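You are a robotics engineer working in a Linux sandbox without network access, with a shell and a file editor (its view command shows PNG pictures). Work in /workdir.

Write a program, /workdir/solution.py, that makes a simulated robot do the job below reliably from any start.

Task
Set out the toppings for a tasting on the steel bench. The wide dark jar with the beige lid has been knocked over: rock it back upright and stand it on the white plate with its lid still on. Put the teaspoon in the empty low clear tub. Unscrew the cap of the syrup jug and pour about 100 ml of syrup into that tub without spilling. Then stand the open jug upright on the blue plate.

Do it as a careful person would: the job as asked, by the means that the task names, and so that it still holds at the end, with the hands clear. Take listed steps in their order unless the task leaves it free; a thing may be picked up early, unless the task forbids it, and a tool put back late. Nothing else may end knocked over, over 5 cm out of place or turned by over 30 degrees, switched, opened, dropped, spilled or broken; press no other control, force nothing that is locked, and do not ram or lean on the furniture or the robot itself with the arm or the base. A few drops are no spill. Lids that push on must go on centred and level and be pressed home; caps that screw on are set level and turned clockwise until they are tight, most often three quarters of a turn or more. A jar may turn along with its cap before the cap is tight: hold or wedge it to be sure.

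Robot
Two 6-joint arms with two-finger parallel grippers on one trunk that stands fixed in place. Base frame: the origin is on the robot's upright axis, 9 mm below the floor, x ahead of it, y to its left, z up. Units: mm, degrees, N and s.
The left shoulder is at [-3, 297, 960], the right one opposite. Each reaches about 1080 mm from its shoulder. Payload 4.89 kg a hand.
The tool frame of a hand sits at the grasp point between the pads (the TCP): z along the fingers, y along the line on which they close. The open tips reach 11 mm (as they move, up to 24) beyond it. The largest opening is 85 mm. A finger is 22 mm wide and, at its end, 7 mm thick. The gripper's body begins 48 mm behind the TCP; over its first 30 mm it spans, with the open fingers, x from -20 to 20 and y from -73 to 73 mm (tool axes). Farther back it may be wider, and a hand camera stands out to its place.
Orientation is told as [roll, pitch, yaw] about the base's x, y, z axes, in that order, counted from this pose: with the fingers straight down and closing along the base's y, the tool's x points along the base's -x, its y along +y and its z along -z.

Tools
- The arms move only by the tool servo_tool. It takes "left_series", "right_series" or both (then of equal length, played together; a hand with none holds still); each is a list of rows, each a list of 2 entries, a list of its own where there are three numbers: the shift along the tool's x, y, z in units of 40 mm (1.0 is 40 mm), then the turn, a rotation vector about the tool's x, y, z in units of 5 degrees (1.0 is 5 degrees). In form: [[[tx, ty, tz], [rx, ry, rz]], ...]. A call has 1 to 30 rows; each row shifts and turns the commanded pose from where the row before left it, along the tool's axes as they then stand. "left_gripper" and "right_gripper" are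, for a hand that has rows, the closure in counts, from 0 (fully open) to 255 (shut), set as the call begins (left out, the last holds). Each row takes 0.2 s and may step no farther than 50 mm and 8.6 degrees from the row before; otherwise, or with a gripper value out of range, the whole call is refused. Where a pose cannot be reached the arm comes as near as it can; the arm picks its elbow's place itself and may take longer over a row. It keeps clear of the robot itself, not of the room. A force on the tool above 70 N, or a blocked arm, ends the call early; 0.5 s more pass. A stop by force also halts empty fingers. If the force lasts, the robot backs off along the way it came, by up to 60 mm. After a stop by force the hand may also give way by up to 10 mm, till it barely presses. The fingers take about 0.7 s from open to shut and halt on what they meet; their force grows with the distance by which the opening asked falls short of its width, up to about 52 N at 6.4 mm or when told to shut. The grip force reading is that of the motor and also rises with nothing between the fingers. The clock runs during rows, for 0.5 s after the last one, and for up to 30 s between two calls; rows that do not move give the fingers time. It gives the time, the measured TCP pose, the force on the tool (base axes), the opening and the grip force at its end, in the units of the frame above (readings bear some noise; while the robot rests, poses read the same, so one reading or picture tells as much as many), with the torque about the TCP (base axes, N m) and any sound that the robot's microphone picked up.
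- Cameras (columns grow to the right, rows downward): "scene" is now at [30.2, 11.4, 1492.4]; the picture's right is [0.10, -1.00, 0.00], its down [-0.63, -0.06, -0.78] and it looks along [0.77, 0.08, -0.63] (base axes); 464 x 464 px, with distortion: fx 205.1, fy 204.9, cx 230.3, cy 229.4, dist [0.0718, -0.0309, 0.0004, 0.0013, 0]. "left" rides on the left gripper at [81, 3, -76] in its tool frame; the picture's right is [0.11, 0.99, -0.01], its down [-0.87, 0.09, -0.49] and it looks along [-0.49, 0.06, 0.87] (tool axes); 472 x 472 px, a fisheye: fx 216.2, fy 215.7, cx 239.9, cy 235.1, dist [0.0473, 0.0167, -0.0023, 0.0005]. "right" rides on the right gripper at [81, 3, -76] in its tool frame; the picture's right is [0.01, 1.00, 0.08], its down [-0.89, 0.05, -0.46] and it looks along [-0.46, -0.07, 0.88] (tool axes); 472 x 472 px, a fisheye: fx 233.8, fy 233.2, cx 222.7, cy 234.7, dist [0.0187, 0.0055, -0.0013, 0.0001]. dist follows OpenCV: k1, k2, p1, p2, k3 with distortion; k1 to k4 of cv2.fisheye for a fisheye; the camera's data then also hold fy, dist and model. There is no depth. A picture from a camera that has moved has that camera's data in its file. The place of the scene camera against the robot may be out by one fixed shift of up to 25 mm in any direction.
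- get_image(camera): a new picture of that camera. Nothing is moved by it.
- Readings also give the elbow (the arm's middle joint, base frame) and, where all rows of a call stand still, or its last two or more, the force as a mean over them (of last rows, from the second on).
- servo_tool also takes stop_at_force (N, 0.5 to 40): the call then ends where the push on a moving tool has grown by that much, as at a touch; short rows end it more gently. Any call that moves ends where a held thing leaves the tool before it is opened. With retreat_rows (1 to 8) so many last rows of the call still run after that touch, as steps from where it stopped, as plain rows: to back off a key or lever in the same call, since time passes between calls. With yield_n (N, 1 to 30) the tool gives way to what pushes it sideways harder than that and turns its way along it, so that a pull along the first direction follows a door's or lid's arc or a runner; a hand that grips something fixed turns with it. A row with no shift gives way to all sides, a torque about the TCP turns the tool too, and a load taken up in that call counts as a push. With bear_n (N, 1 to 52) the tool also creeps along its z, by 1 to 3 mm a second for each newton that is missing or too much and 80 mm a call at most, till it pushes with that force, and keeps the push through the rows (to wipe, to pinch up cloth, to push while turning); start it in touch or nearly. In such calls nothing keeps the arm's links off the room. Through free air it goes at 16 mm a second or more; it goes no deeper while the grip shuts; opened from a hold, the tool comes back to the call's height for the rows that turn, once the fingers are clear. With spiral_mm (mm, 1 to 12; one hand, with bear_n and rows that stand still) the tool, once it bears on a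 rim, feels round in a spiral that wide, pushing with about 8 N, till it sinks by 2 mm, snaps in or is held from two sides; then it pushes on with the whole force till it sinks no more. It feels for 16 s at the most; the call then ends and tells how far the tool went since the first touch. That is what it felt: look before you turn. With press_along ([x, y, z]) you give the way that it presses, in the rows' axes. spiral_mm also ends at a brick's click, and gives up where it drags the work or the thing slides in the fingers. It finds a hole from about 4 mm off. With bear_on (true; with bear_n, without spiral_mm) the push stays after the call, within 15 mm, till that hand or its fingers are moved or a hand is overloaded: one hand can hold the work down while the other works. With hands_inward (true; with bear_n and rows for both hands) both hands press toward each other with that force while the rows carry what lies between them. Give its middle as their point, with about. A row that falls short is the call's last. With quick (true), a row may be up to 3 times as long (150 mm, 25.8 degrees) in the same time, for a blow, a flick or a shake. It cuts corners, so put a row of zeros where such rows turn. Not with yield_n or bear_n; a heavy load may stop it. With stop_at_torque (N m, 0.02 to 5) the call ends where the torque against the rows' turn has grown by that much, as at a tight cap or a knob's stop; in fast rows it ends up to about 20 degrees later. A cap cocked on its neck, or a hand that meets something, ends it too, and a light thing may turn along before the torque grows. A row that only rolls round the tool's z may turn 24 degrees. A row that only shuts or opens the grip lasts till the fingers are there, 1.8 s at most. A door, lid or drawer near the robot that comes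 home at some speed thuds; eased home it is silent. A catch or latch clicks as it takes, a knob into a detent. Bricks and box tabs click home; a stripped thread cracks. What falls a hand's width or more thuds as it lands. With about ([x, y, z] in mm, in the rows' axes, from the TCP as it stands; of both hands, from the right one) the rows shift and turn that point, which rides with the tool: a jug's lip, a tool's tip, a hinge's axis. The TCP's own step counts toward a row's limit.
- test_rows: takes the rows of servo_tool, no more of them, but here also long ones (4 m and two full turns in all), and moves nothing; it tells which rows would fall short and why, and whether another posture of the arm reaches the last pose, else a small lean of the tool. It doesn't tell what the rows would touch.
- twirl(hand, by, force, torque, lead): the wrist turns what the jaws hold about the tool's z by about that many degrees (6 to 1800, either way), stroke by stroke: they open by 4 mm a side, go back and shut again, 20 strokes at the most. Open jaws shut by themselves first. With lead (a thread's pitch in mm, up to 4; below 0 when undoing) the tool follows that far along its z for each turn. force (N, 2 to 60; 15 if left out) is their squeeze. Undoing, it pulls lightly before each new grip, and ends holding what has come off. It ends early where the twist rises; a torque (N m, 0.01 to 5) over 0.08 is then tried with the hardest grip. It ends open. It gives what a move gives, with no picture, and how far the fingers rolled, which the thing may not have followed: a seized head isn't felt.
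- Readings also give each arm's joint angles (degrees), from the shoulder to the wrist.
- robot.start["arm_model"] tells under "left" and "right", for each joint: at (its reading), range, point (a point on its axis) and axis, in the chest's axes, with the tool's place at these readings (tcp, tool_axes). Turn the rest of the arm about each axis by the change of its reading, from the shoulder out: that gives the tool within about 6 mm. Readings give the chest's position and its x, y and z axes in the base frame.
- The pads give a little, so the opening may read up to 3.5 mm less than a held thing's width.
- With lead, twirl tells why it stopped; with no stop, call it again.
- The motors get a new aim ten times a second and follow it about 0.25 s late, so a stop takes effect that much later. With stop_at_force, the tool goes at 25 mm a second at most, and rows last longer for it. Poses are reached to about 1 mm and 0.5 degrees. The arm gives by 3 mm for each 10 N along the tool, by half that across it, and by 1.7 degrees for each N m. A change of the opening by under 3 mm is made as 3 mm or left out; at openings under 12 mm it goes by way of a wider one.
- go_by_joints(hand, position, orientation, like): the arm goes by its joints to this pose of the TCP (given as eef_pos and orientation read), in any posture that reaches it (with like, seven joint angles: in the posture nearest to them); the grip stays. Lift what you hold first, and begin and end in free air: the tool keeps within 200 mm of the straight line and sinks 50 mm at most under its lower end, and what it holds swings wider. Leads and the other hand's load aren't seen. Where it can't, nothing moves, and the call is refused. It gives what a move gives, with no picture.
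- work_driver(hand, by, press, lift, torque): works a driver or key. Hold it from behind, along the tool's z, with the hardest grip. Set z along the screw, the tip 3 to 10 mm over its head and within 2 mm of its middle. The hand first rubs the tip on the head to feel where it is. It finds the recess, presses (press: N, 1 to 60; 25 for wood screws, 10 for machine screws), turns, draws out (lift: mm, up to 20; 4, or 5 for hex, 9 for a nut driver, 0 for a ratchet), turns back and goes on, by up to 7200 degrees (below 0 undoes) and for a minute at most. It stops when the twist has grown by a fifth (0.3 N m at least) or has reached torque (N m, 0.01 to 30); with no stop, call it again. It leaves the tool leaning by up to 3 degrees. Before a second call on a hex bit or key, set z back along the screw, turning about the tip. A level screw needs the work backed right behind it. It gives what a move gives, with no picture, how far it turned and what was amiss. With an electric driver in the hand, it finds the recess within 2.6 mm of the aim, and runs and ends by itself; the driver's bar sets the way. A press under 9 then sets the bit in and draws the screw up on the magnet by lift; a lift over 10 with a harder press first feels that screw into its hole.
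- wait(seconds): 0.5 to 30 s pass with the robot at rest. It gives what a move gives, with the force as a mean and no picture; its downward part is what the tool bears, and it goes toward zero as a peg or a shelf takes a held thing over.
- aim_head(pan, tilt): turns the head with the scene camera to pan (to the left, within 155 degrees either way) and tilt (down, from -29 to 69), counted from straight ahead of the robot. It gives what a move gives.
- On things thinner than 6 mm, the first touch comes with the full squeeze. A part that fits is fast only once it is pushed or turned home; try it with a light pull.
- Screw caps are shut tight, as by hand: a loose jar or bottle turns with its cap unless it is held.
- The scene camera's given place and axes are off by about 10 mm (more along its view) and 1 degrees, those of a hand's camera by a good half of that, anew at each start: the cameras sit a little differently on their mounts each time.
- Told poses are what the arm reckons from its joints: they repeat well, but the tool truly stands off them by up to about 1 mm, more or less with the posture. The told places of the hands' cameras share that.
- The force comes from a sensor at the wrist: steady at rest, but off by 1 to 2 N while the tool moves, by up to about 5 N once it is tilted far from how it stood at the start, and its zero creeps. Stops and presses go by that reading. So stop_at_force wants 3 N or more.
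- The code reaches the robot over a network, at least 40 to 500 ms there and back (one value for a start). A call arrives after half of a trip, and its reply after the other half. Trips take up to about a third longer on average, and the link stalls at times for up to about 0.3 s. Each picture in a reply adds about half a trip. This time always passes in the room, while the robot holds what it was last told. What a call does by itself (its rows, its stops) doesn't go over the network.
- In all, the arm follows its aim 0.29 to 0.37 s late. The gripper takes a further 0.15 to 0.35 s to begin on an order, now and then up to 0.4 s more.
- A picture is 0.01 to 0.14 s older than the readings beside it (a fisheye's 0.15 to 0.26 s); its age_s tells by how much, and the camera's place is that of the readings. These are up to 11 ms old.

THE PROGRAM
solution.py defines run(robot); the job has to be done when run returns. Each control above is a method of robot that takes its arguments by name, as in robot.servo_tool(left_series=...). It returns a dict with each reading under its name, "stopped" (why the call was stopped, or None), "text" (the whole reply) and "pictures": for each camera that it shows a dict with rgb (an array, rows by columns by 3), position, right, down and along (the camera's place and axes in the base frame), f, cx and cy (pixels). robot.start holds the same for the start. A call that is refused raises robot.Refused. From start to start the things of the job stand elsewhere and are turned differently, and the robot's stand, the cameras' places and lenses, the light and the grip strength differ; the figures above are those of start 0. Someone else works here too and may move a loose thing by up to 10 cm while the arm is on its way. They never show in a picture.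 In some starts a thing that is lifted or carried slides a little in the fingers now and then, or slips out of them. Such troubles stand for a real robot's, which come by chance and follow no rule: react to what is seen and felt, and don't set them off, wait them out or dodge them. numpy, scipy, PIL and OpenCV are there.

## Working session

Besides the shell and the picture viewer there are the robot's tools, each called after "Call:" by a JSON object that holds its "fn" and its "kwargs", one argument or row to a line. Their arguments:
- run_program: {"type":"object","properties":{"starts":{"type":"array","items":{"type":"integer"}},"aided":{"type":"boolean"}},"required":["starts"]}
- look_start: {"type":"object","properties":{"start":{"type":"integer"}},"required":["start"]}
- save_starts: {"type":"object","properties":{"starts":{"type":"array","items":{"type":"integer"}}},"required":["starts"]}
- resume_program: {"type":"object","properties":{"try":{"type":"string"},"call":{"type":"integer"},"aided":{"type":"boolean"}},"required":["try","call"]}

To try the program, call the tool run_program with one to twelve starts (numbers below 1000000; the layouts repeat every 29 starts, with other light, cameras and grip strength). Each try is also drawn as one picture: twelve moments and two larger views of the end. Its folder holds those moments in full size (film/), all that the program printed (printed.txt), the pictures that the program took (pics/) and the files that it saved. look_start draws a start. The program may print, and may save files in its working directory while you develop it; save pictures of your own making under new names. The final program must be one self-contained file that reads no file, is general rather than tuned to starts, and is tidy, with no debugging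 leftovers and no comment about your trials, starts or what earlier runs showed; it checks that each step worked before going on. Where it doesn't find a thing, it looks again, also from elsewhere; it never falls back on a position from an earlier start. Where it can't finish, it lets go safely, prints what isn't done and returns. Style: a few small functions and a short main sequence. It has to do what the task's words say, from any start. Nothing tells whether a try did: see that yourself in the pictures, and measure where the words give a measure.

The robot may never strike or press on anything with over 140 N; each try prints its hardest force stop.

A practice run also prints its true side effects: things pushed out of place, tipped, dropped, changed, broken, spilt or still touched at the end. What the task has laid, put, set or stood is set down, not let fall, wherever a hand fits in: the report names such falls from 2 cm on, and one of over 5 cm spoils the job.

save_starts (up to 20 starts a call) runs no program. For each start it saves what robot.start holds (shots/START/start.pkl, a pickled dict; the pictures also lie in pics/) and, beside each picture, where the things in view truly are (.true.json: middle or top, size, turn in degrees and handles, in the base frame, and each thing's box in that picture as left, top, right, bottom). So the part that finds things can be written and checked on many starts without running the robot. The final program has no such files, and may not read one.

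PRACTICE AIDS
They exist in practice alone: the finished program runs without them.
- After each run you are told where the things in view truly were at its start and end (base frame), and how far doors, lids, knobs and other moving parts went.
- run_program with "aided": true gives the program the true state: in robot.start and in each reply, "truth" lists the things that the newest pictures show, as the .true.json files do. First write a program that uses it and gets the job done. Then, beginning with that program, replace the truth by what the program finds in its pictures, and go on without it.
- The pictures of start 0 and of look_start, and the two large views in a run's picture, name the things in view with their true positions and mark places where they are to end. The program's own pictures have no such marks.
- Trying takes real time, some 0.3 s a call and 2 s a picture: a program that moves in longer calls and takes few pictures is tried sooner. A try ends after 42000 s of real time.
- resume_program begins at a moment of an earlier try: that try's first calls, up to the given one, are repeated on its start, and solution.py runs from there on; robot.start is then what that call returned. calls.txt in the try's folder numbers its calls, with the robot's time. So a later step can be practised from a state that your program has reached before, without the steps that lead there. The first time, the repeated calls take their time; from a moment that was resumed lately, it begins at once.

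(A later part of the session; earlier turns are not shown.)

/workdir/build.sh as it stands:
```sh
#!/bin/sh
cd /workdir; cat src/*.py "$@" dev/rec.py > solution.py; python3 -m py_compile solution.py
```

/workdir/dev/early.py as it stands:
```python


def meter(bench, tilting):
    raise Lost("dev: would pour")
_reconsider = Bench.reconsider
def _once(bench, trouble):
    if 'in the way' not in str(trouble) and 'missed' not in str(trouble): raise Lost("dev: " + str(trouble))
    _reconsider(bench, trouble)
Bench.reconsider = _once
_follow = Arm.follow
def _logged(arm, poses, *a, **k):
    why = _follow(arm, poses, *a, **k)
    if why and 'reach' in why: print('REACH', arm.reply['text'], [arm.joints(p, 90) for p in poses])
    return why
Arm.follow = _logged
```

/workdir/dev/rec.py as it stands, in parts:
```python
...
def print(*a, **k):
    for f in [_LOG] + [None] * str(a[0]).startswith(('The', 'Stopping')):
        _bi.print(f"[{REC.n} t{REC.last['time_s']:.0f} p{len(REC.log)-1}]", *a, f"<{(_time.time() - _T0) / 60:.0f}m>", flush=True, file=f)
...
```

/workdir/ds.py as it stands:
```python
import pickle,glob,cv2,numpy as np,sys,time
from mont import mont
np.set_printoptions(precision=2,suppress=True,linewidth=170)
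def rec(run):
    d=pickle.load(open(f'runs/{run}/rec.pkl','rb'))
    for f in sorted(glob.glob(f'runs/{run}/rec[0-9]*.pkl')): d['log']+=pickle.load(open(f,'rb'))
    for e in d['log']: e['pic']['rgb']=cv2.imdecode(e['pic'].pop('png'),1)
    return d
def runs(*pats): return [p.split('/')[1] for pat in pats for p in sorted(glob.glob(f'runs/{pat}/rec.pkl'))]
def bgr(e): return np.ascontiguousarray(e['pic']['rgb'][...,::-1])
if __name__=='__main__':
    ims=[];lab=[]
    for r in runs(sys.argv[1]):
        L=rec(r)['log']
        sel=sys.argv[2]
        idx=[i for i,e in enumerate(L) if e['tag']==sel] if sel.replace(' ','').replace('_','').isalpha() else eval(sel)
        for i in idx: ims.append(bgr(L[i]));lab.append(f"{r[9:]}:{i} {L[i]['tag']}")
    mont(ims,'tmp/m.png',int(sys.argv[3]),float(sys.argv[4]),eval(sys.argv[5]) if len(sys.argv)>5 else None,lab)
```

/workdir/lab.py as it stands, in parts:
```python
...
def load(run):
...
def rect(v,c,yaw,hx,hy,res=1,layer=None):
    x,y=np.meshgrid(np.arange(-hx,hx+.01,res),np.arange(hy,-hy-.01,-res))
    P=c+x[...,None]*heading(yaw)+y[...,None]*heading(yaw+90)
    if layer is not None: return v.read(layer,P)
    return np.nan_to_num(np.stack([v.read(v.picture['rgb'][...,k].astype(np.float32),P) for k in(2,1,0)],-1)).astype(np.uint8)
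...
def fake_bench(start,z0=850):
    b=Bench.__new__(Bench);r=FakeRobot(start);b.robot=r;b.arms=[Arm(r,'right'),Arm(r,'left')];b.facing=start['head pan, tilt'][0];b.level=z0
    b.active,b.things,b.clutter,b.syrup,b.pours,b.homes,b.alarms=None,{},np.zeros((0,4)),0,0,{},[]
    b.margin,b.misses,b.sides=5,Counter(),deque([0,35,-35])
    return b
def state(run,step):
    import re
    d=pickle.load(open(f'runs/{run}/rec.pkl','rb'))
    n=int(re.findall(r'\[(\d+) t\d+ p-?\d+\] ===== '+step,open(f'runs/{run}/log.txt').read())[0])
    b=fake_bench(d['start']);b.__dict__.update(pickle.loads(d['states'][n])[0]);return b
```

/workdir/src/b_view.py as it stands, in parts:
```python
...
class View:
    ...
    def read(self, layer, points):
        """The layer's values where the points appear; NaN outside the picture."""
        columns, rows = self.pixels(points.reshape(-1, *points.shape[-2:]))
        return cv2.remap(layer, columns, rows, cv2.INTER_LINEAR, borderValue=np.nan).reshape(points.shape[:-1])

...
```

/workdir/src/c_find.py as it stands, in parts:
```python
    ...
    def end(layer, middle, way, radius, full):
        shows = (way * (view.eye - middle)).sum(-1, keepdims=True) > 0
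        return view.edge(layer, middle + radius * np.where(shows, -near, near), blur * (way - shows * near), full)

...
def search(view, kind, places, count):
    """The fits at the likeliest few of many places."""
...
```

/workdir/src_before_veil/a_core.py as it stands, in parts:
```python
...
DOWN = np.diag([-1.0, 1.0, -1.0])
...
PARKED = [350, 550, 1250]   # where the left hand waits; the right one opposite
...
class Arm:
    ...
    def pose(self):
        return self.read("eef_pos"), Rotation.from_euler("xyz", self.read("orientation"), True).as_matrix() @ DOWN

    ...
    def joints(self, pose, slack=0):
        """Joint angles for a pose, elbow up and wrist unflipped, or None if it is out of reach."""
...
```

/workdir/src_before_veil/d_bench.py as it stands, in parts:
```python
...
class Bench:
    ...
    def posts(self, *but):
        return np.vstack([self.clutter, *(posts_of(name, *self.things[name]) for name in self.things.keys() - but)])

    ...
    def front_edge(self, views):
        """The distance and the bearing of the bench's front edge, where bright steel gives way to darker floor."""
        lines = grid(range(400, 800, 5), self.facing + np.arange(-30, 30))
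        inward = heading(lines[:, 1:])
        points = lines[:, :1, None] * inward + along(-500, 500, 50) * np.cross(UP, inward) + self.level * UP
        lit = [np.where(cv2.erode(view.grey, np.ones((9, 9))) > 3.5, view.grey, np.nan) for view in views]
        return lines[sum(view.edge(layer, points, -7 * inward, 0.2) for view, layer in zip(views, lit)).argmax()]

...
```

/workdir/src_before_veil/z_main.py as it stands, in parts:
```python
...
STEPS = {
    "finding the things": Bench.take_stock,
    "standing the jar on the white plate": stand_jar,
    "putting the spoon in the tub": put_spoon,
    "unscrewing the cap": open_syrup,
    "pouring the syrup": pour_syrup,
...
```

```bash
cd /workdir && cat > tmp/e617.py <<'EOF'
exec(open('lab.py').read())
b=state('067_start617','put_spoon');print(b.outline.reshape(-1,2).round().tolist()[::3],len(b.clutter))
V,T=load('067_start617');print('edge',b.front_edge(V[:5]),b.facing,b.level)
im=np.full((800,1500,3),255,np.uint8);P=lambda p:(int(750-p[1]),int(1200-p[0]))
cv2.polylines(im,[np.array([P(p) for p in b.outline.reshape(-1,2)])],True,(0,160,0),2)
for p in b.posts(): cv2.circle(im,P(p),int(p[3]),(0,0,255),1)
R=[rect(v,np.array([800,0,b.level]),-90,749.5,399.5) for v in V[:5]]
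cv2.imwrite('tmp/m.png',cv2.resize(np.vstack([np.hstack([np.minimum(im,r) for r in R[i:i+2]]) for i in(1,3)]),None,fx=.45,fy=.45,interpolation=cv2.INTER_AREA))
EOF
python3 -c "exec(open('tmp/e617.py').read())"; ls runs/066_start618/pics/*.png | awk -F/ '{print $4}' | sort -n | awk '$0+0>0' | cat -n | sed -n '/\b219_/,/\b251_/p'; grep get_image runs/066_start618/calls.txt | cat -n | sed -n 34,41p; sed -n 200,220p runs/066_start618/calls.txt | tr '\n' ';'
```

```text
[[1033.0, -418.0], [1012.0, -111.0], [721.0, 395.0], [672.0, 429.0], [613.0, 434.0], [444.0, 337.0], [467.0, 300.0], [856.0, -317.0], [956.0, -476.0], [1014.0, -451.0], [1027.0, -437.0]] 339
edge [555.   32.2] 3.2 850.5
    35	219_right.png
    36	222_right.png
    37	226_right.png
    38	229_right.png
    39	233_right.png
    40	251_right.png
    34	181 337.2 s get_image
    35	184 342.5 s get_image
    36	187 347.9 s get_image
    37	190 351.8 s get_image
    38	193 355.6 s get_image
    39	197 364.8 s get_image
    40	213 399.7 s get_image
    41	216 403.2 s get_image
200 369.4 s servo_tool;201 370.9 s servo_tool;202 372.4 s servo_tool;203 374.4 s servo_tool;204 381.9 s servo_tool;205 384.6 s servo_tool;206 386.9 s servo_tool;207 389.1 s servo_tool;208 390.6 s servo_tool;209 391.4 s servo_tool;210 393.8 s servo_tool;211 398.8 s servo_tool;212 399.7 s servo_tool;213 399.7 s get_image;214 402.3 s servo_tool;215 403.1 s servo_tool;216 403.2 s get_image;217 406.1 s servo_tool;218 406.9 s servo_tool;219 407.0 s get_image;220 408.9 s servo_tool;
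```

View /workdir/tmp/m.png

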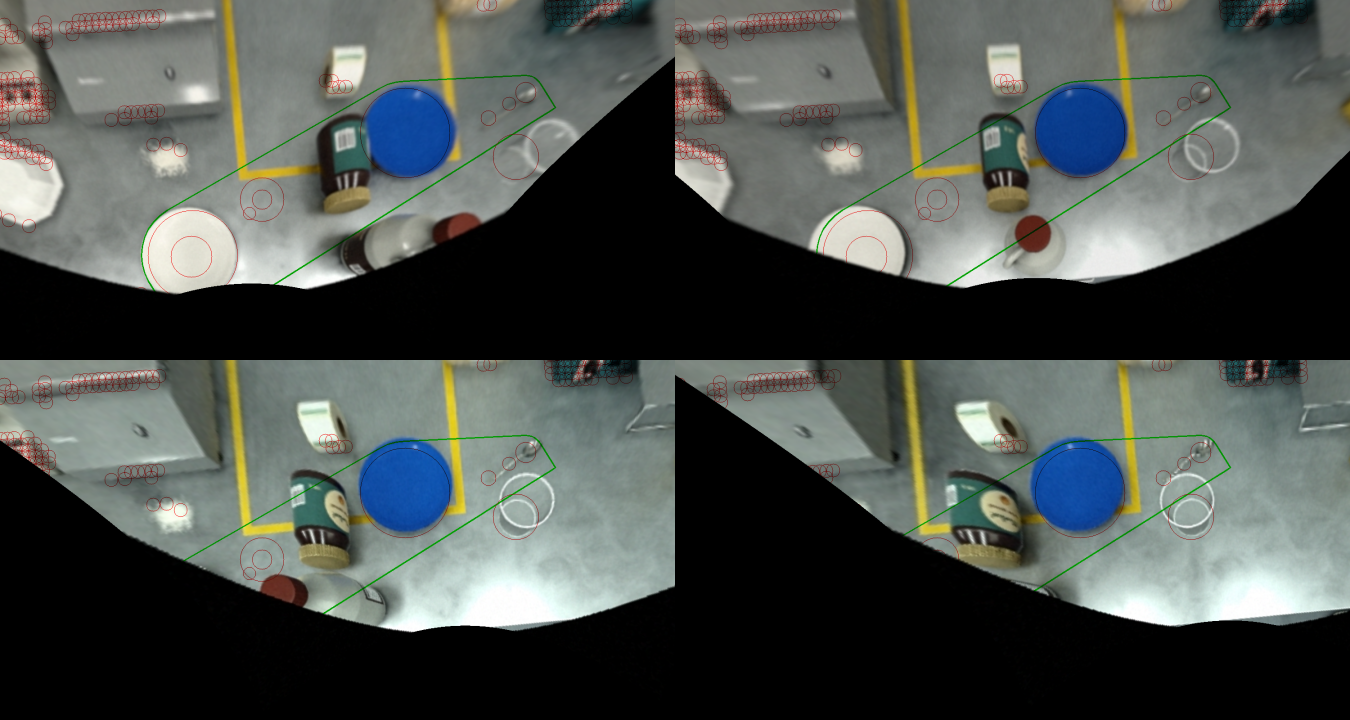

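```bash
cd /workdir && cat > tmp/mk618.py <<'EOF'
exec(open('lab.py').read())
d=pickle.load(open('runs/067_start618/rec.pkl','rb'));st,active,arms=pickle.loads(d['states'][max(d['states'])])
z=st['level'];T=st['things'];A=lambda x,y,up=0:np.array([x,y,z+up])
for k in('lying jar','spoon','jug'): T.pop(k)
T.update({'jar':(A(795,404,6),0),'tub':(A(655,-257),0),'leaning spoon':(A(655,-257),165),'cap':(A(690,-55),0),'open jug':(A(755,-150),160)})
fb=fake_bench(d['start']);arms[1]['aim']=(fb.arms[1].mirror@PARKED,DOWN)
open('tmp/state.py','w').write(f"\n_RESUME={(184,'pour_syrup',pickle.dumps((st,'right',arms)))!r}\n"+'''
_ps = pour_syrup
def pour_syrup(bench):
    bench.active.aim = bench.active.pose()
    return _ps(bench)
STEPS["pouring the syrup"] = pour_syrup
_send = Arm.send
def _s(arm, rows, **k):
    _send(arm, rows, **k)
    if arm.read('opening') < 20: print('sent', len(rows), arm.read('eef_pos'), arm.read('joint angles'), arm.joints(arm.pose(), 90), arm.read('force'))
Arm.send = _s
''')
EOF
python3 -c "exec(open('tmp/mk618.py').read())" && ./build.sh tmp/state.py dev/early.py
```

```text
(no output)
```

Call:
{"fn": "resume_program", "kwargs": {
  "try": "066_start618",
  "call": 184,
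  "aided": true
}}

```text
start 618: the program ran to its end; ended at 412 s after 31 calls; force stops 0; side effects: none; picture: runs/068_start618/film.png
truly, at the start (base frame, mm): hazelnut spread jar middle [883.0, 97.0, 887.0], turned 76.0 degrees; side plate middle [796.0, 406.0, 851.0], turned -158.0 degrees; maple syrup jug middle [663.0, -80.0, 944.0], turned -59.0 degrees; portion tub middle [655.0, -257.0, 871.0], turned 39.0 degrees; side plate middle [965.0, -184.0, 851.0], turned -120.0 degrees; teaspoon middle [752.0, -466.0, 848.0], turned 164.0 degrees; jug cap middle [661.0, -77.0, 1040.0], turned 26.0 degrees
truly, at the end (base frame, mm): hazelnut spread jar middle [795.0, 404.0, 925.0], turned 139.0 degrees; side plate middle [796.0, 406.0, 851.0], turned -158.0 degrees; maple syrup jug middle [833.0, -55.0, 944.0], turned -98.0 degrees; portion tub middle [655.0, -257.0, 871.0], turned 39.0 degrees; side plate middle [965.0, -184.0, 851.0], turned -120.0 degrees; teaspoon middle [675.0, -262.0, 887.0], turned 165.0 degrees
truly, parts that move: sample drawer slides from 0 (shut) to 360 (open) mm: 0 at the start, 0 to 0 on the way, 0 at the end; shop scale tare button slides from 0 (shut) to 2 (open) mm: -0 at the start, -0 to -0 on the way, -0 at the end; ticket drawer slides from 0 (shut) to 360 (open) mm: 0 at the start, 0 to 0 on the way, 0 at the end; sealer time dial turns from 0 (shut) to 180 (open) degrees: 0 at the start, 0 to 0 on the way, 0 at the end; sealer arm turns from 0 (shut) to 20 (open) degrees: -0 at the start, -0 to -0 on the way, -0 at the end
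[214 t406 p4] Stopping, as dev: the right arm right hand out of reach, approached as far as the arm can. Not done: pouring the syrup; standing the jug on the blue plate. <19m>
```

```bash
cd /workdir; cut -c1-1500 runs/068_start618/log.txt | grep -v -E "^(left_|chest|head|time)"
```

```text
[184 t342 p-1] ===== pour_syrup <7m>
[187 t348 p0] see tub 1.60 [ 656.5 -257.8  841.6] 0 err [ 1.5 -0.8  0.6]  tilt 0 <7m>
[190 t352 p1] see cap 1.86 [692.5 -52.  841.6] 0 err [ 0.5 -1.   0.6]  tilt 0 <7m>
[193 t355 p2] see open jug 1.38 [ 753.8 -159.2  841.6] 139 err [-1.2 -0.5  0.6] 0 tilt 0 <7m>
[193 t355 p2] approach open jug right pitch 45 <7m>
[197 t364 p3] DEV hover open jug 0.99 [1.7 0.6 0. ] <7m>
[201 t371 p3] sent 1 [ 716.5 -125.  1027.3] [  26.1   29.     0.    86.8  137.3  130.6 -121.1] [  26.1   29.    86.8  137.3  130.6 -121.1] [ 1.4 -2.1  0.8] <7m>
[203 t374 p3] sent 1 [ 716.5 -124.5 1027.3] [  26.1   29.     0.    86.6  137.   130.7 -120.7] [  26.1   29.    86.6  137.1  130.7 -120.8] [-1.  -1.4  0. ] <7m>
[203 t374 p3] pinch 9.9 15.9 <7m>
[204 t382 p3] sent 30 [ 762.6  -22.4 1063.8] [ 26.4  59.4   0.   12.2  63.7 111.7 -69.6] [ 26.3  59.3  12.4  63.9 111.7 -69.7] [  1.4   0.8 -13.5] <8m>
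[205 t384 p3] sent 10 [ 697.1  -30.6 1081.7] [ 27.   49.2   0.   27.3  62.4 108.2 -51.1] [ 27.   49.3  27.2  62.4 108.3 -51.1] [  1.2   0.8 -13.8] <8m>
[206 t387 p3] STOP stopped in row 11 (right hand): the force on the tool changed by as much as was asked; the commanded pose now  <8m>
[206 t387 p3] sent 25 [ 696.8  -29.8 1074.8] [ 27.   48.8   0.   29.1  63.9 108.1 -51.1] [ 27.   48.8  29.2  64.  108.1 -51.1] [ 1.3  1.6 -8.2] <8m>
[206 t387 p3] DEV landed True 4.8 [ 1.3  1.6 -8.2] <8m>
[207 t392 p3] sent 22 [ 669.8 -174.9 1033.1] [  6.6  19.5   0.   84.4 106.7  80.5 -73. ] [  6.5  19.5  84.4 106.7  80.5 -73. ] [-0.2 -2.5 -0.4] <8m>
[208 t393 p3] sent 1 [ 670.  -174.7 1033. ] [  6.6  19.5   0.   84.3 106.7  80.6 -72.9] [  6.6  19.5  84.3 106.6  80.6 -73. ] [ 0.  -1.8  0.5] <8m>
[209 t393 p4] DEV target tub 0.56 [0.4 1.9 0. ] <8m>
[210 t400 p4] sent 30 [ 727.7  -10.6 1070.9] [ 28.4  63.8   0.    1.3  51.5 112.2 -56.2] [ 28.4  64.5   0.   50.9 112.2 -56.2] [  0.3   0.5 -14. ] <8m>
[211 t401 p4] NOTE right hand out of reach, approached as far as the arm can row 2 (row 2: joint 3 at its end (1 is at the shoulder); short by 11.0 mm and 3.0 degrees) <8m>
[211 t401 p4] sent 30 [ 735.6  -12.7 1066.4] [ 28.3  64.3   0.    1.3  52.7 113.4 -58.7] [ 28.3  64.3   1.4  52.8 113.4 -58.7] [  0.2  -0.2 -13.1] <8m>
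[211 t401 p4] REACH time_s: 401.0
right_eef_pos: [735.6, -12.7, 1066.4]
right_orientation: [-0.6, 26.6, 89.6]
right_force: [0.2, -0.2, -13.1]
right_wrist_torque: [0.09, 0.05, 0.01]
right_opening: 10.2
right_grasp_force: 16.3
right_joint angles: [28.3, 64.3, 0.0, 1.3, 52.7, 113.4, -58.7]
right_elbow: [394.0, -232.1, 1144.0]
right hand out of reach, approached as far as the arm can: row 2 (row 2: joint 3 at its end (1 is at the shoulder); short by 11.0 mm and 3.0 degrees)
right joints allow a turn about the tool's z of: [230.0, -110.0]
[213 t404 p4] NOTE right hand out of reach, approached as far as the arm can row 1 (row 1: joint 3 at its end (1 is at the shoulder); short by 7.0 mm and 0.0 degrees) <15m>
[213 t404 p4] REACH time_s: 403.7
right_eef_pos: [733.4, -14.5, 1072.3]
right_orientation: [-0.6, 26.6, 89.6]
right_force: [0.9, -1.6, 0.2]
right_wrist_torque: [0.11, 0.12, -0.03]
right_opening: 35.2
right_grasp_force: 0.0
right_joint angles: [28.3, 63.6, 0.0, 1.9, 52.6, 113.5, -58.7]
right_elbow: [391.9, -232.9, 1149.1]
right hand out of reach, approached as far as the arm can: row 1 (row 1: joint 3 at its end (1 is at the shoulder); short by 7.0 mm and 0.0 degrees)
right joints allow a turn about the tool's z of: [230.0, -110.0]
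[214 t406 p4] Looking again, as the right arm right hand out of reach, approached as far as the arm can. <19m>
[214 t406 p4] Stopping, as dev: the right arm right hand out of reach, approached as far as the arm can. Not done: pouring the syrup; standing the jug on the blue plate. <19m>
```

```bash
cd /workdir && cat > tmp/pinches.py <<'EOF'
import pickle,glob,re,numpy as np
R=[]
for f in sorted(glob.glob('runs/0[456]*/rec.pkl')):
    log=open(f[:-7]+'log.txt').read()
    d=pickle.load(open(f,'rb'))
    if 'calls' not in d: continue
    C=dict(d['calls'])
    for m in re.finditer(r'\[(\d+) t\d+ p\d+\] pinch (\S+) (\S+)',log):
        n=int(m[1]);rest=log[m.end():].split('pinch')[0]
        if n+1 not in C: continue
        h=min(('left','right'),key=lambda h:C[n][h+'_opening']);sag=re.search(r'landed \w+ (\S+)',rest)
        tr=re.findall(r"rup jug', (\d+).*\n.*DEV pour (\S+)",rest);lag=float(tr[-1][1])-8-int(tr[-1][0]) if tr else np.nan
        p=re.findall(r'\[(\d+) t\d+ p\d+\] DEV pour',rest);pit=90-C[int(p[-1])-1][h+'_orientation'][1] if p and int(p[-1])-1 in C else 0
        slip='left the tool' in rest[:200]
        R.append((float(m[3]) if slip else C[n+1][h+'_grasp_force'],f"{f[5:8]}_{f[14:-8]} first {m[3]} sag {sag and sag[1]} {'SLIP' if slip else ''} lag {lag:.0f} p{pit:.0f}"))
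print('; '.join(f'{a} {b}' for a,b in sorted(R) if a<17.5 or a>25.5 or 'SLIP' in b or re.search(r'sag [1-9]',b)));print(len(R),np.percentile([a for a,_ in R],[10,25,50,75,90]))
EOF
python3 tmp/pinches.py
```

```text
14.1 043_108 first 27.6 sag 6.4  lag nan p0; 14.5 041_14 first 15.3 sag 2.1  lag 2 p100; 15.0 052_212 first 15.9 sag -1.3  lag 2 p100; 15.2 047_146 first 15.1 sag -1.1  lag 1 p100; 15.4 048_194 first 15.7 sag -1.4  lag 1 p100; 15.5 043_114 first 15.8 sag 1.9  lag 0 p100; 15.6 068_618 first 15.9 sag 4.8  lag nan p0; 16.0 060_243 first 16.4 sag -0.7  lag 0 p100; 16.0 060_254 first 16.2 sag -0.9  lag 1 p100; 16.1 048_181 first 16.1 sag -1.9  lag 1 p100; 16.3 041_2 first 16.9 sag 3.9  lag 2 p100; 16.3 052_207 first 16.3 sag None SLIP lag nan p0; 16.3 067_615 first 16.3 sag None SLIP lag nan p0; 16.7 060_248 first 16.9 sag 4.0  lag 0 p100; 16.8 052_209 first 17.1 sag -0.9  lag 1 p100; 16.9 041_24 first 16.8 sag 3.0  lag 1 p100; 16.9 047_151 first 16.5 sag -2.1  lag 1 p100; 17.1 047_161 first 16.7 sag -1.1  lag 0 p100; 17.4 063_207 first 16.2 sag 3.3  lag nan p0; 18.8 043_108 first 19.0 sag 2.2  lag 1 p100; 20.7 047_156 first 20.7 sag None SLIP lag nan p0; 21.4 041_22 first 21.2 sag 2.5  lag 2 p100; 27.3 047_156 first 26.6 sag 3.6  lag 0 p100; 27.3 060_257 first 26.8 sag -0.9  lag 0 p75; 28.1 043_126 first 27.9 sag 1.0  lag 2 p88; 28.1 052_213 first 28.2 sag 1.6  lag 1 p88; 28.4 041_14 first 28.0 sag 7.4  lag nan p0; 29.3 048_188 first 29.1 sag -1.1  lag 1 p99; 32.7 048_153 first 32.7 sag -1.2  lag 0 p100; 33.4 060_256 first 34.0 sag -1.5  lag 2 p100; 33.5 047_160 first 34.3 sag -1.2  lag 1 p100; 35.0 060_255 first 34.7 sag -1.4  lag 0 p100; 36.1 047_148 first 35.8 sag -0.4  lag 1 p100; 36.3 052_221 first 36.8 sag 1.7  lag 1 p100; 37.9 043_123 first 38.4 sag 3.4  lag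 0 p100; 39.8 047_148 first 39.8 sag None SLIP lag nan p0; 40.7 047_157 first 40.3 sag -1.8  lag 2 p100; 43.5 052_222 first 44.3 sag -1.0  lag 2 p100; 51.9 047_158 first 52.2 sag 2.0  lag 0 p100; 53.5 043_125 first 53.7 sag 2.2  lag -1 p100; 54.6 043_116 first 54.8 sag 2.4  lag 1 p100; 55.1 047_156 first 55.1 sag None SLIP lag nan p0
62 [15.64  16.9   22.1   28.325 39.61 ]
```

```bash
cd /workdir && wc -l src/*.py && cat src/a_core.py src/b_view.py
```

```text
  199 src/a_core.py
   84 src/b_view.py
  215 src/c_find.py
  255 src/d_bench.py
  220 src/e_carry.py
  373 src/f_steps.py
   41 src/z_main.py
 1387 total
"""Set out the tasting: jar onto the white plate, spoon into the tub, 100 ml of syrup, jug onto the blue plate.

Lengths are mm, angles degrees, places in the base frame. A pose is a pair (TCP, 3x3 tool axes).
"""
import itertools
from collections import Counter, deque
from contextlib import contextmanager, suppress
from dataclasses import dataclass
from operator import itemgetter
from typing import Callable

import cv2
import numpy as np
from scipy.spatial.transform import Rotation

X, Y, UP = np.eye(3)
DOWN = np.diag([-1.0, 1.0, -1.0])
STILL = [[0, 0, 0], [0, 0, 0]]
JOINT_RANGE = np.array([[-120, 120], [-60, 100], [7, 158], [-60, 265], [15, 145], [-172, 172]])
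FINGER_BALLS = 6
HAND_BALLS = [[0, 0, -95, 42], [0, 0, -160, 45], [0, 0, -242, 65], [75, 0, -95, 32]]
WRIST_AT_ZERO = np.array([[-1.0, 0, 0], [0, 0, -1], [0, -1, 0]])
OPEN = 85                   # the widest opening of the fingers
SHUT_TIPS = 24              # how far the shut fingers reach beyond the TCP
PARKED = [350, 550, 1250]   # where the left hand waits; the right one opposite
OVERHEAD = 260              # a hand this high over the bench clears all that stands on it
USUAL_BENCH_HEIGHT = 850    # only to aim the first pictures; the true height is felt
MARGIN = 5                  # between the spheres round an arm and the things on the bench
PLATE_FLOOR = 6


class Trouble(Exception):
    """A step did not work out."""


class Blocked(Trouble):
    """No arm has a way to do it, as things stand."""


class Lost(Trouble):
    """Trying again won't help."""


# ---------------------------------------------------------------- geometry

def turn(axis, angle):
    return cv2.Rodrigues(np.asarray(axis, float) * np.radians(angle))[0]


def heading(angle):
    a = np.radians(angle)
    return np.stack([np.cos(a), np.sin(a), 0 * a], -1)


def bearing(vector):
    return np.degrees(np.arctan2(vector[1], vector[0]))


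def wrap(angle):
    return (angle + 180) % 360 - 180


def fanned(step, limit=180):
    """Angles either way from 0, the smallest first."""
    return sorted(range(-limit, min(limit, 179) + 1, step), key=abs)


def apart(a, b):
    """Distance in plan view."""
    return np.linalg.norm(np.asarray(a)[..., :2] - np.asarray(b)[..., :2], axis=-1)


def lowest(balls):
    return (balls[:, 2] - balls[:, 3]).min()


def pitched(azimuth, pitch, roll=0):
    """Tool axes with the fingers `pitch` below level. Unrolled, they close level and the camera trails."""
    return turn(UP, azimuth) @ turn(Y, pitch - 90) @ DOWN @ turn(UP, roll)


def holding(point, axes, ahead):
    """The pose that has `point` so far ahead of the TCP."""
    return point - ahead * axes[:, 2], axes


def shifted(pose, shift):
    return pose[0] + shift, pose[1]


def upright(at, yaw):
    return at, turn(UP, yaw)


def within(frame, pose):
    """A pose given in a thing's own frame, put in the base frame."""
    return frame[0] + frame[1] @ pose[0], frame[1] @ pose[1]


# ---------------------------------------------------------------- arms

class Arm:
    def __init__(self, robot, name):
        self.robot, self.name, self.reply = robot, name, robot.start
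        self.mirror = np.diag([1.0, 1 if name == "left" else -1, 1])
        self.base = self.mirror @ [60, 420, 960]
        self.aim = self.pose()
        self.lens = self.aim[1].T @ (robot.start["pictures"][name]["position"] - self.aim[0])
        self.lens_error = np.zeros(3)

    def read(self, what):
        return np.array(self.reply[f"{self.name}_{what}"])

    def pose(self):
        return self.read("eef_pos"), Rotation.from_euler("xyz", self.read("orientation"), True).as_matrix() @ DOWN

    def forward(self, q):
        swing, hand = turn(UP, -q[0]), turn(Y, q[1] + q[2] - q[3])
        wrist = 425 * turn(Y, q[1]) @ UP + 392 * turn(Y, q[1] + q[2]) @ UP + 100 * hand @ X - 134 * Y
        axes = swing @ hand @ turn(X, q[4]) @ turn(Y, q[5]) @ WRIST_AT_ZERO
        return self.base + self.mirror @ (swing @ wrist + 242 * axes[:, 2]), self.mirror @ axes @ self.mirror

    def joints(self, pose, slack=0):
        """Joint angles for a pose, elbow up and wrist unflipped, or None if it is out of reach."""
        axes = self.mirror @ pose[1] @ self.mirror
        wrist = self.mirror @ (pose[0] - self.base) - 242 * axes[:, 2]
        out = np.sqrt(max(wrist[:2] @ wrist[:2] - 134 ** 2, 0))
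        swing = bearing(wrist) + bearing([out, 134])
        m = turn(UP, -swing) @ axes @ WRIST_AT_ZERO.T
        hand = bearing([m[2, 1], m[0, 1]])
        out, up = np.array([out, wrist[2]]) - 100 * heading(-hand)[:2]
        elbow = np.degrees(np.arccos(np.clip((out ** 2 + up ** 2 - 425 ** 2 - 392 ** 2) / (2 * 425 * 392), -1, 1)))
        shoulder = bearing([up, out]) - bearing(425 * X + 392 * heading(elbow))
        q = np.array([-swing, shoulder, elbow, wrap(shoulder + elbow - hand - 104) + 104,
                      np.degrees(np.arccos(np.clip(m[1, 1], -1, 1))), bearing([-m[1, 2], m[1, 0]])])
        off_trunk = apart(self.mirror @ self.base, -425 * np.sin(np.radians(shoulder)) * heading(swing)) - 140
        return q if min(*q - JOINT_RANGE[:, 0], *JOINT_RANGE[:, 1] - q, off_trunk / 5) >= -slack else None

    def balls(self, q, opening):
        """Spheres (x, y, z, radius) that enclose the hand, the wrist and the forearm."""
        place, axes = self.forward(q)
        tip = [0, opening / 2 + 6, 10 - (opening / 28) ** 2, 13]
        finger = np.array([tip, [0, opening / 2 + 12, -20, 17], [0, 50, -60, 25]])
        hand = np.vstack([finger, finger * [1, -1, 1, 1], HAND_BALLS])
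        hand[:, :3] = place + hand[:, :3] @ axes.T
        elbow, forearm = 425 * turn(Y, q[1]) @ UP, 392 * turn(Y, q[1] + q[2]) @ UP
        arm = elbow + [0.5 * forearm, 0.75 * forearm, forearm, forearm - 134 * Y]
        return np.vstack([hand, np.c_[self.base + arm @ (self.mirror @ turn(UP, -q[0])).T, [50, 50, 65, 65]]])

    def send(self, rows, **options):
        self.reply = self.robot.servo_tool(**{f"{self.name}_series": rows}, **options)

    def follow(self, poses, step=40, swing=7, **options):
        """Go straight from pose to pose. Returns why the robot stopped early, or None."""
        rows, (place, axes) = [], self.aim
        for goal, goal_axes in poses:
            spin = Rotation.from_matrix(axes.T @ goal_axes).as_rotvec(degrees=True)
            count = int(max(np.linalg.norm(goal - place) / step, np.linalg.norm(spin) / swing)) + 1
            for _ in range(count):
                rows.append([(axes.T @ (goal - place) / count / 40).tolist(), (spin / count / 5).tolist()])
                axes = axes @ turn(spin, 1 / count)
            place = goal
        self.aim = poses[-1]
        for first in range(0, len(rows), 30):
            self.send(rows[first:first + 30], **options)
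            why = self.reply["stopped"] or next((key for key in self.reply if "out of reach" in key), None)
            if why:
                self.aim = self.pose()
                return why
        return None

    def move(self, *poses, **options):
        why = self.follow(poses, **options)
        if why:
            raise Trouble(f"the {self.name} arm {why}")

    def lifted(self, q, height):
        """The joint angles with the upper arm, then the forearm raised till all of the hand is that high."""
        while lowest(self.balls(q, OPEN)) < height and q[1] + q[2] > 0:
            q = q - ([0, 1, 0, 1, 0, 0] if q[1] > -10 else [0, 0, 1, 1, 0, 0])
        return q

    def travel(self, pose, height):
        """Swing the arm to a pose by its joints, passing at that height at least."""
        start, end = self.joints(self.aim, slack=90), self.joints(pose)
        if end is None:
            raise Trouble(f"a place is out of the {self.name} arm's reach")
        stops = [start, self.lifted(start, height), self.lifted(end, height), end]
        self.move(*[self.forward(q) for a, b in zip(stops, stops[1:])
                    for q in np.linspace(a, b, int(np.ceil(abs(b - a).max() / 12)) + 1)[1:]], pose, step=48, swing=8)

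    def grip(self, opening):
        self.send([STILL], **{f"{self.name}_gripper": int(round(255 - 3 * opening))})

    def push(self):
        """The upward force on the tool at rest."""
        self.send([STILL] * 2)
        self.reply = self.robot.wait(seconds=1)
        return self.read("mean force")[2]


# ---------------------------------------------------------------- pictures

def grid(*axes):
    return np.array(list(itertools.product(*axes)), float)


def climb(score, start, steps, halvings=3):
    """Pattern search for the maximum of a score that takes many candidates at once."""
    best, steps = np.array(start, float), np.array(steps, float)
    pattern = grid(*[(0, -1, 1)] * len(best))
    for _ in range(40):
        values = score(best + pattern * steps)
        best += pattern[values.argmax()] * steps
        if values.argmax() == 0:
            if halvings == 0:
                break
            steps, halvings = steps / 2, halvings - 1
    return best, values.max()


class View:
    """A picture of a hand camera, split into layers that can be read at points in space."""

    def __init__(self, picture, pose, lens_error):
        self.picture, self.pose = picture, pose
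        self.eye = picture["position"] + pose[1] @ lens_error
        self.axes = np.array([picture["right"], picture["down"], picture["along"]])
        gain = max(1, 125 / np.percentile(picture["rgb"], 75))
        r, g, b = cv2.split(np.log(cv2.GaussianBlur(np.float32(picture["rgb"]) * np.float32(gain), (0, 0), 0.7) + 8))
        self.grey = (r + g + b) / 3
        steel = (self.grey > 4.3) & (self.grey < 5.5) & (np.hypot(r - g, g - b) < 0.3)
        self.red, self.yellow, self.blue = (tint - np.median(tint[steel]) for tint in (r - g, g - b, b - r))
        self.beige = np.exp(-((self.yellow - 0.42) / 0.25) ** 2 - ((self.red - 0.13) / 0.2) ** 2) * (self.grey > 3.7)
        self.lines = cv2.morphologyEx(self.grey, cv2.MORPH_TOPHAT, np.ones((7, 7)))
        bend = abs(self.grey - cv2.GaussianBlur(self.grey, (0, 0), 1.5))
        self.grain = np.log(cv2.GaussianBlur(bend, (0, 0), 1) + 0.004)
        self.grain -= np.median(self.grain[steel])
        colour = np.where(self.grey > 3.7, np.hypot(self.red, self.yellow), 1)
        self.bare = np.float32((self.grain < 0.7) & (colour < 0.3))
        self.pale = cv2.dilate(colour, np.ones((3, 3))) < 0.45

    def pixels(self, points):
        c = self.picture
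        x, y, z = np.tensordot(self.axes, points - self.eye, (1, -1)).astype(np.float32)
        off_axis = np.hypot(x, y) + 1e-6
        angle = np.arctan2(off_axis, z)
        scale = angle * np.polyval(np.float32([*c["dist"][::-1], 1]), np.minimum(angle, 1.5) ** 2) / off_axis
        return np.float32(x * scale * c["f"] + c["cx"]), np.float32(y * scale * c["fy"] + c["cy"])

    def read(self, layer, points):
        """The layer's values where the points appear; NaN outside the picture."""
        columns, rows = self.pixels(points.reshape(-1, *points.shape[-2:]))
        return cv2.remap(layer, columns, rows, cv2.INTER_LINEAR, borderValue=np.nan).reshape(points.shape[:-1])

    def contrast(self, layer, inside, outside, full):
        """From -1 to 1: how far the layer is higher at the inside points than at their outside partners."""
        return np.nan_to_num(np.tanh((self.read(layer, inside) - self.read(layer, outside)) / full)).mean(-1)

    def edge(self, layer, points, outward, full):
        """The contrast across an outline, taken close to it and a little farther off."""
        return np.mean([self.contrast(layer, points - step, points + step, full) for step in (outward, 2 * outward)], 0)


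def pad_edges():
    """Pairs of points, light side and dark side, along the edges of the open finger pads in the tool frame."""
    edges = [((11, 43.7, -24), (11, 43.7, 6), Y), ((11, 48.8, -24), (11, 48.8, -1), -Y),
             ((11, 45, -26.3), (11, 48, -26.3), UP), ((-7, 42.5, 11), (7, 42.5, 11), UP),
             ((-11, 42.5, -22), (-11, 42.5, 8), -Y)]
    pairs = np.concatenate([[np.linspace(a, b, 8) + side * light for side in (1, -1)] for a, b, light in edges], 1)
    return np.concatenate([pairs, pairs * [1, -1, 1]], 1)


def lens_error(view):
    """How far the camera sits from its given place, in tool axes, found from where it sees the open fingers."""
    place, axes = view.pose

    def score(shifts):
        light, dark = place + (pad_edges()[:, None] - shifts[:, None]) @ axes.T
        return view.contrast(view.grey, light, dark, 1)

    shifts = grid(np.arange(-15, 16, 1.5), np.arange(-15, 16, 1), np.arange(-27, 28, 1.5))
    return climb(score, shifts[score(shifts).argmax()], [1, 1, 1])[0]
```

```bash
cd /workdir && cat src/c_find.py
```

```text
# ---------------------------------------------------------------- what the things look like
# Each function scores many guesses at once: `at` is where the thing stands, `ahead` the way it points,
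# and `blur` how far the guess may be off.

ROUND = heading(np.arange(0, 360, 10))
BOTH = np.array([1, -1])[:, None, None, None]
TUB_FLOOR_RADIUS, TUB_FLARE = 39.7, 1 / 6


def unit(vectors):
    return vectors / np.linalg.norm(vectors, axis=-1, keepdims=True)


def along(first, last, count):
    return np.linspace(first, last, count)[:, None]


def disc(view, layer, centre, radius, blur, full):
    return view.edge(layer, centre + radius * ROUND, blur * ROUND, full)


def drum(view, layer, at, radius, heights, blur, full):
    """Contrast round an upright cylinder whose outline runs at one height on the near side, at another behind."""
    near = (ROUND * (view.eye - at)).sum(-1, keepdims=True) > radius
    return disc(view, layer, at + np.where(near, *heights) * UP, radius, blur, full)


def flanks(view, layer, centres, axis, radius, blur, full):
    """Contrast along the two straight outlines of a round body."""
    ray = centres - view.eye
    across = BOTH * unit(np.cross(axis, ray))
    return view.edge(layer, centres + radius * across, blur * across, full).mean(0)


def white_plate(view, at, ahead, blur):
    grey, blue = (np.where(view.pale, layer, np.nan) for layer in (view.grey, view.blue))
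    face = view.read(grey, at + 15 * UP + 80 * ROUND)
    uneven = np.nan_to_num(abs(face - np.roll(face, 3, -1)), nan=0.1).clip(max=0.3).mean(-1)
    lighter = disc(view, grey, at + 19 * UP, 100, blur, 0.2)
    warmer = disc(view, blue, at + 19 * UP, 100, blur, -0.05)
    return np.maximum(lighter, (lighter + 2 * warmer) / 3) - uneven


def blue_plate(view, at, ahead, blur):
    return disc(view, view.blue, at + 19 * UP, 100, blur, 1)


def tub(view, at, ahead, blur):
    rim, wide = at + 59 * UP + 50.25 * ROUND, cv2.dilate(view.lines, np.ones((3, 3)))
    lines = wide if blur > 3 else (wide + view.lines) / 2
    rise = view.read(lines, rim) - view.read(view.lines, rim + BOTH * (blur + 4) * ROUND).max(0)
    return np.nan_to_num(np.tanh(rise / 0.15)).mean(-1)


def cap(view, at, ahead, blur):
    return drum(view, view.red, at, 20.5, (0, 20), blur, 0.7)


def jug_cap(view, at, ahead, blur):
    return cap(view, at + 188 * UP, ahead, blur)


def jug_mouth(view, at, ahead, blur):
    shoulder = (view.read(view.grey, at + 160 * UP + 34 * ROUND) > 4.2).mean(-1)
    return shoulder * drum(view, view.grey, at, 13.3, (205, 177), blur, -1.5)


def jug_handle(view, at, ahead, blur):
    bar, across = at + 180 * UP + along(24, 50, 12) * ahead, BOTH * np.cross(UP, ahead)
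    middle, flank, beside = (view.read(view.grey, bar + offset * across) for offset in (0, 4, 7.5))
    ridge = np.tanh((middle - flank) / 0.1).min(0).clip(0) + 0.6 * np.tanh(abs(flank - beside) / 0.1).min(0)
    pale = (np.hypot(view.read(view.red, bar), view.read(view.yellow, bar)) < 0.25) & (middle[0] > 4.2)
    return np.nan_to_num(pale * ridge).mean(-1)


def capped_jug(view, at, ahead, blur):
    return jug_cap(view, at, ahead, blur) + 0.1 * jug_handle(view, at, ahead, blur)


def open_jug(view, at, ahead, blur):
    return jug_mouth(view, at, ahead, blur) + 0.1 * jug_handle(view, at, ahead, blur)


def standing_jar(view, at, ahead, blur):
    return drum(view, view.beige, at, 40.5, (134, 155), blur, 0.6)


def lying_jar(view, at, ahead, blur):
    centre = at + 46 * UP
    across = unit(np.cross(ahead, view.eye - centre))
    angles = along(0.2, np.pi - 0.2, 10)
    near = np.cos(angles) * across + np.sin(angles) * np.cross(across, ahead)

    def end(layer, middle, way, radius, full):
        shows = (way * (view.eye - middle)).sum(-1, keepdims=True) > 0
        return view.edge(layer, middle + radius * np.where(shows, -near, near), blur * (way - shows * near), full)

    shoulder = np.nan_to_num(np.tanh(2 * (4.2 - view.read(view.grey, centre + 28 * ahead + 42 * near)))).mean(-1)
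    return np.mean([end(view.beige, centre - 10.5 * ahead, -ahead, 40.5, 0.6),
                    end(view.beige, centre + 10.5 * ahead, ahead, 40.5, 0.6),
                    flanks(view, view.beige, centre + along(-6, 6, 3) * ahead, ahead, 40.5, blur, 0.6),
                    flanks(view, view.grey, centre + along(45, 140, 10) * ahead, ahead, 45, blur + 4, -0.6),
                    end(view.grey, centre + 143 * ahead, ahead, 44, -0.6), shoulder], 0)


def lying_lid(view, at, ahead, blur):
    centre, outward = at + 46 * UP, ROUND[:, :1] * UP + ROUND[:, 1:2] * np.cross(UP, ahead)
    near = (outward * (view.eye - centre)).sum(-1, keepdims=True) > 40.5
    return view.edge(view.beige, centre + np.where(near, 10.5, -10.5) * ahead + 40.5 * outward, blur * outward, 0.6)


def spoon(view, at, ahead, blur):
    across = np.cross(UP, ahead)
    lengthwise, crosswise = ROUND[:, :1] * ahead, ROUND[:, 1:2] * across
    rim, stem = at + 10 * UP + 20 * lengthwise + 12 * crosswise, at - along(30, 112, 14) * ahead + along(13, 3, 14) * UP
    beside = stem + BOTH * (5 + 2 * blur) * across
    bowl = view.contrast(view.grain, rim, rim + (4 + 2 * blur) * (lengthwise + crosswise), 1.5)
    handle = np.nan_to_num(np.tanh((view.read(view.grain, stem) - view.read(view.grain, beside).max(0)) / 1.5)).mean(-1)
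    alone = np.nan_to_num(view.read(view.bare, at - 45 * ahead + 87 * lengthwise + 32 * crosswise)).mean(-1)
    one_sided = view.contrast(view.grey, *beside, 0.3) ** 2
    return (bowl + handle + np.minimum(bowl, handle)) / 3 * alone * (1 - one_sided)


def leaning_spoon(view, at, ahead, blur):
    stem, across = at - along(5, 55, 12) * ahead + along(31, 72, 12) * UP, BOTH * np.cross(UP, ahead)
    bowl = at + 19 * ahead + 16 * UP
    return (0.6 * view.contrast(view.grain, stem + 2.5 * across, stem + 11 * across, 1).mean(0)
            + 0.4 * view.contrast(view.grain, bowl + 8 * ROUND, bowl + 26 * ROUND, 1))


def spoon_bowl(view, at, ahead, blur):
    return view.contrast(view.grain, at + 9 * UP + 12 * ROUND, at + 9 * UP + 36 * ROUND, 1.5)


def syrup_in(view, at):
    """The millilitres in the tub, from the depth at which a filling of its shape fits the amber outline."""
    light = np.exp(view.grey - (view.red + 2 * view.yellow) / 3)
    near = ROUND @ (view.eye - at) - TUB_FLOOR_RADIUS > TUB_FLARE * (view.eye - at)[2]

    def score(guesses):
        heights = np.where(near, 0, guesses[:, 2:])[..., None]
        outline = at + guesses[:, None] * [1, 1, 0] + heights * UP + (TUB_FLOOR_RADIUS + TUB_FLARE * heights) * ROUND
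        return view.edge(light, outline, ROUND, -300)

    covered = (view.read(view.blue, at + along(20, 34, 4)[:, None] * ROUND) < -0.35).mean()
    if covered < 0.5:
        return 15 * covered
    guesses = grid(range(-8, 9, 2), range(-8, 9, 2), range(0, 50, 3))
    depth = climb(score, guesses[score(guesses).argmax()], [1, 1, 2])[0][2] - 1
    return np.pi * depth * (TUB_FLOOR_RADIUS + TUB_FLARE * (1 + depth / 2)) ** 2 / 1000


def jar_lid(view, at, ahead, blur):
    return np.nan_to_num(view.read(view.beige, at + 46 * UP + 25 * ROUND)).mean(-1)


@dataclass
class Kind:
    looks: Callable     # its score
    cue: Callable       # a score that needs no direction; the same function for a round thing
    blur: float         # the step at which the cue still finds it
    sure: float         # the least score that counts as found
    sight: tuple        # how to look at it: height to aim at, distance, pitch
    posts: list         # upright cylinders that enclose it: how far ahead, height, radius


JUG_POSTS = [(0, 150, 49), (0, 210, 22), (42, 190, 14)]
KINDS = {
    "white plate": Kind(white_plate, white_plate, 8, 0.38, (0, 360, 58), [(0, 20, 100)]),
    "blue plate": Kind(blue_plate, blue_plate, 12, 0.35, (0, 360, 58), [(0, 20, 100)]),
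    "lying jar": Kind(lying_jar, jar_lid, 12, 0.4, (46, 290, 70), [(20, 92, 50), (65, 92, 50), (110, 92, 52)]),
    "lying lid": Kind(lying_lid, jar_lid, 8, 0.5, (46, 290, 70), []),
    "jar": Kind(standing_jar, standing_jar, 12, 0.5, (150, 230, 75), [(0, 156, 46)]),
    "spoon": Kind(spoon, spoon_bowl, 6, 0.56, (0, 250, 84), [(0, 14, 23), (-45, 14, 15), (-100, 10, 17)]),
    "tub": Kind(tub, tub, 6, 0.6, (30, 300, 58), [(0, 61, 51)]),
    "leaning spoon": Kind(leaning_spoon, tub, 6, 0.37, (30, 280, 85), [(-62, 92, 16)]),
    "jug": Kind(capped_jug, jug_cap, 8, 0.5, (205, 200, 90), JUG_POSTS),
    "open jug": Kind(open_jug, jug_mouth, 4, 0.65, (205, 200, 90), JUG_POSTS),
    "cap": Kind(cap, cap, 8, 0.4, (10, 300, 75), [(0, 20, 21)]),
}


def scorer(view, looks, level, blur):
    """A score function for rows of (x, y, yaw)."""
    def score(guesses):
        return np.concatenate([looks(view, (part * [1, 1, 0] + level * UP)[:, None], heading(part[:, 2:]), blur)
                               for part in np.array_split(guesses, len(guesses) // 2000 + 1)])
    return score


def fit(view, kind, guess, level):
    """Refine a guess (x, y, yaw). Returns the score, the place and the yaw."""
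    fine = max(1.2, np.linalg.norm(view.eye - [*guess[:2], level + kind.sight[0]]) / 140)
    for blur in (max(kind.blur / 2, fine), fine):
        steps = [blur, blur, blur * (kind.looks is not kind.cue)]
        guess, score = climb(scorer(view, kind.looks, level, blur), guess, steps, 2)
    return score, np.array([*guess[:2], level]), guess[2]


def search(view, kind, places, count):
    """The fits at the likeliest few of many places."""
    guesses, level = places * [1, 1, 0], places[0, 2]
    cues, fits = scorer(view, kind.cue, level, kind.blur)(guesses), []
    for _ in range(count):
        guess = guesses[cues.argmax()]
        cues[apart(guesses, guess) < 40] = -np.inf
        if kind.looks is not kind.cue:
            guess, _ = climb(scorer(view, kind.cue, level, kind.blur / 3), guess, [kind.blur / 2] * 2 + [0], 2)
            span = np.arange(-2, 3) * kind.blur
            turned = guess + grid(span, span, np.arange(0, 360, 4))
            guess = turned[scorer(view, kind.looks, level, kind.blur / 2)(turned).argmax()]
        fits.append(fit(view, kind, guess, level))
    return fits
```

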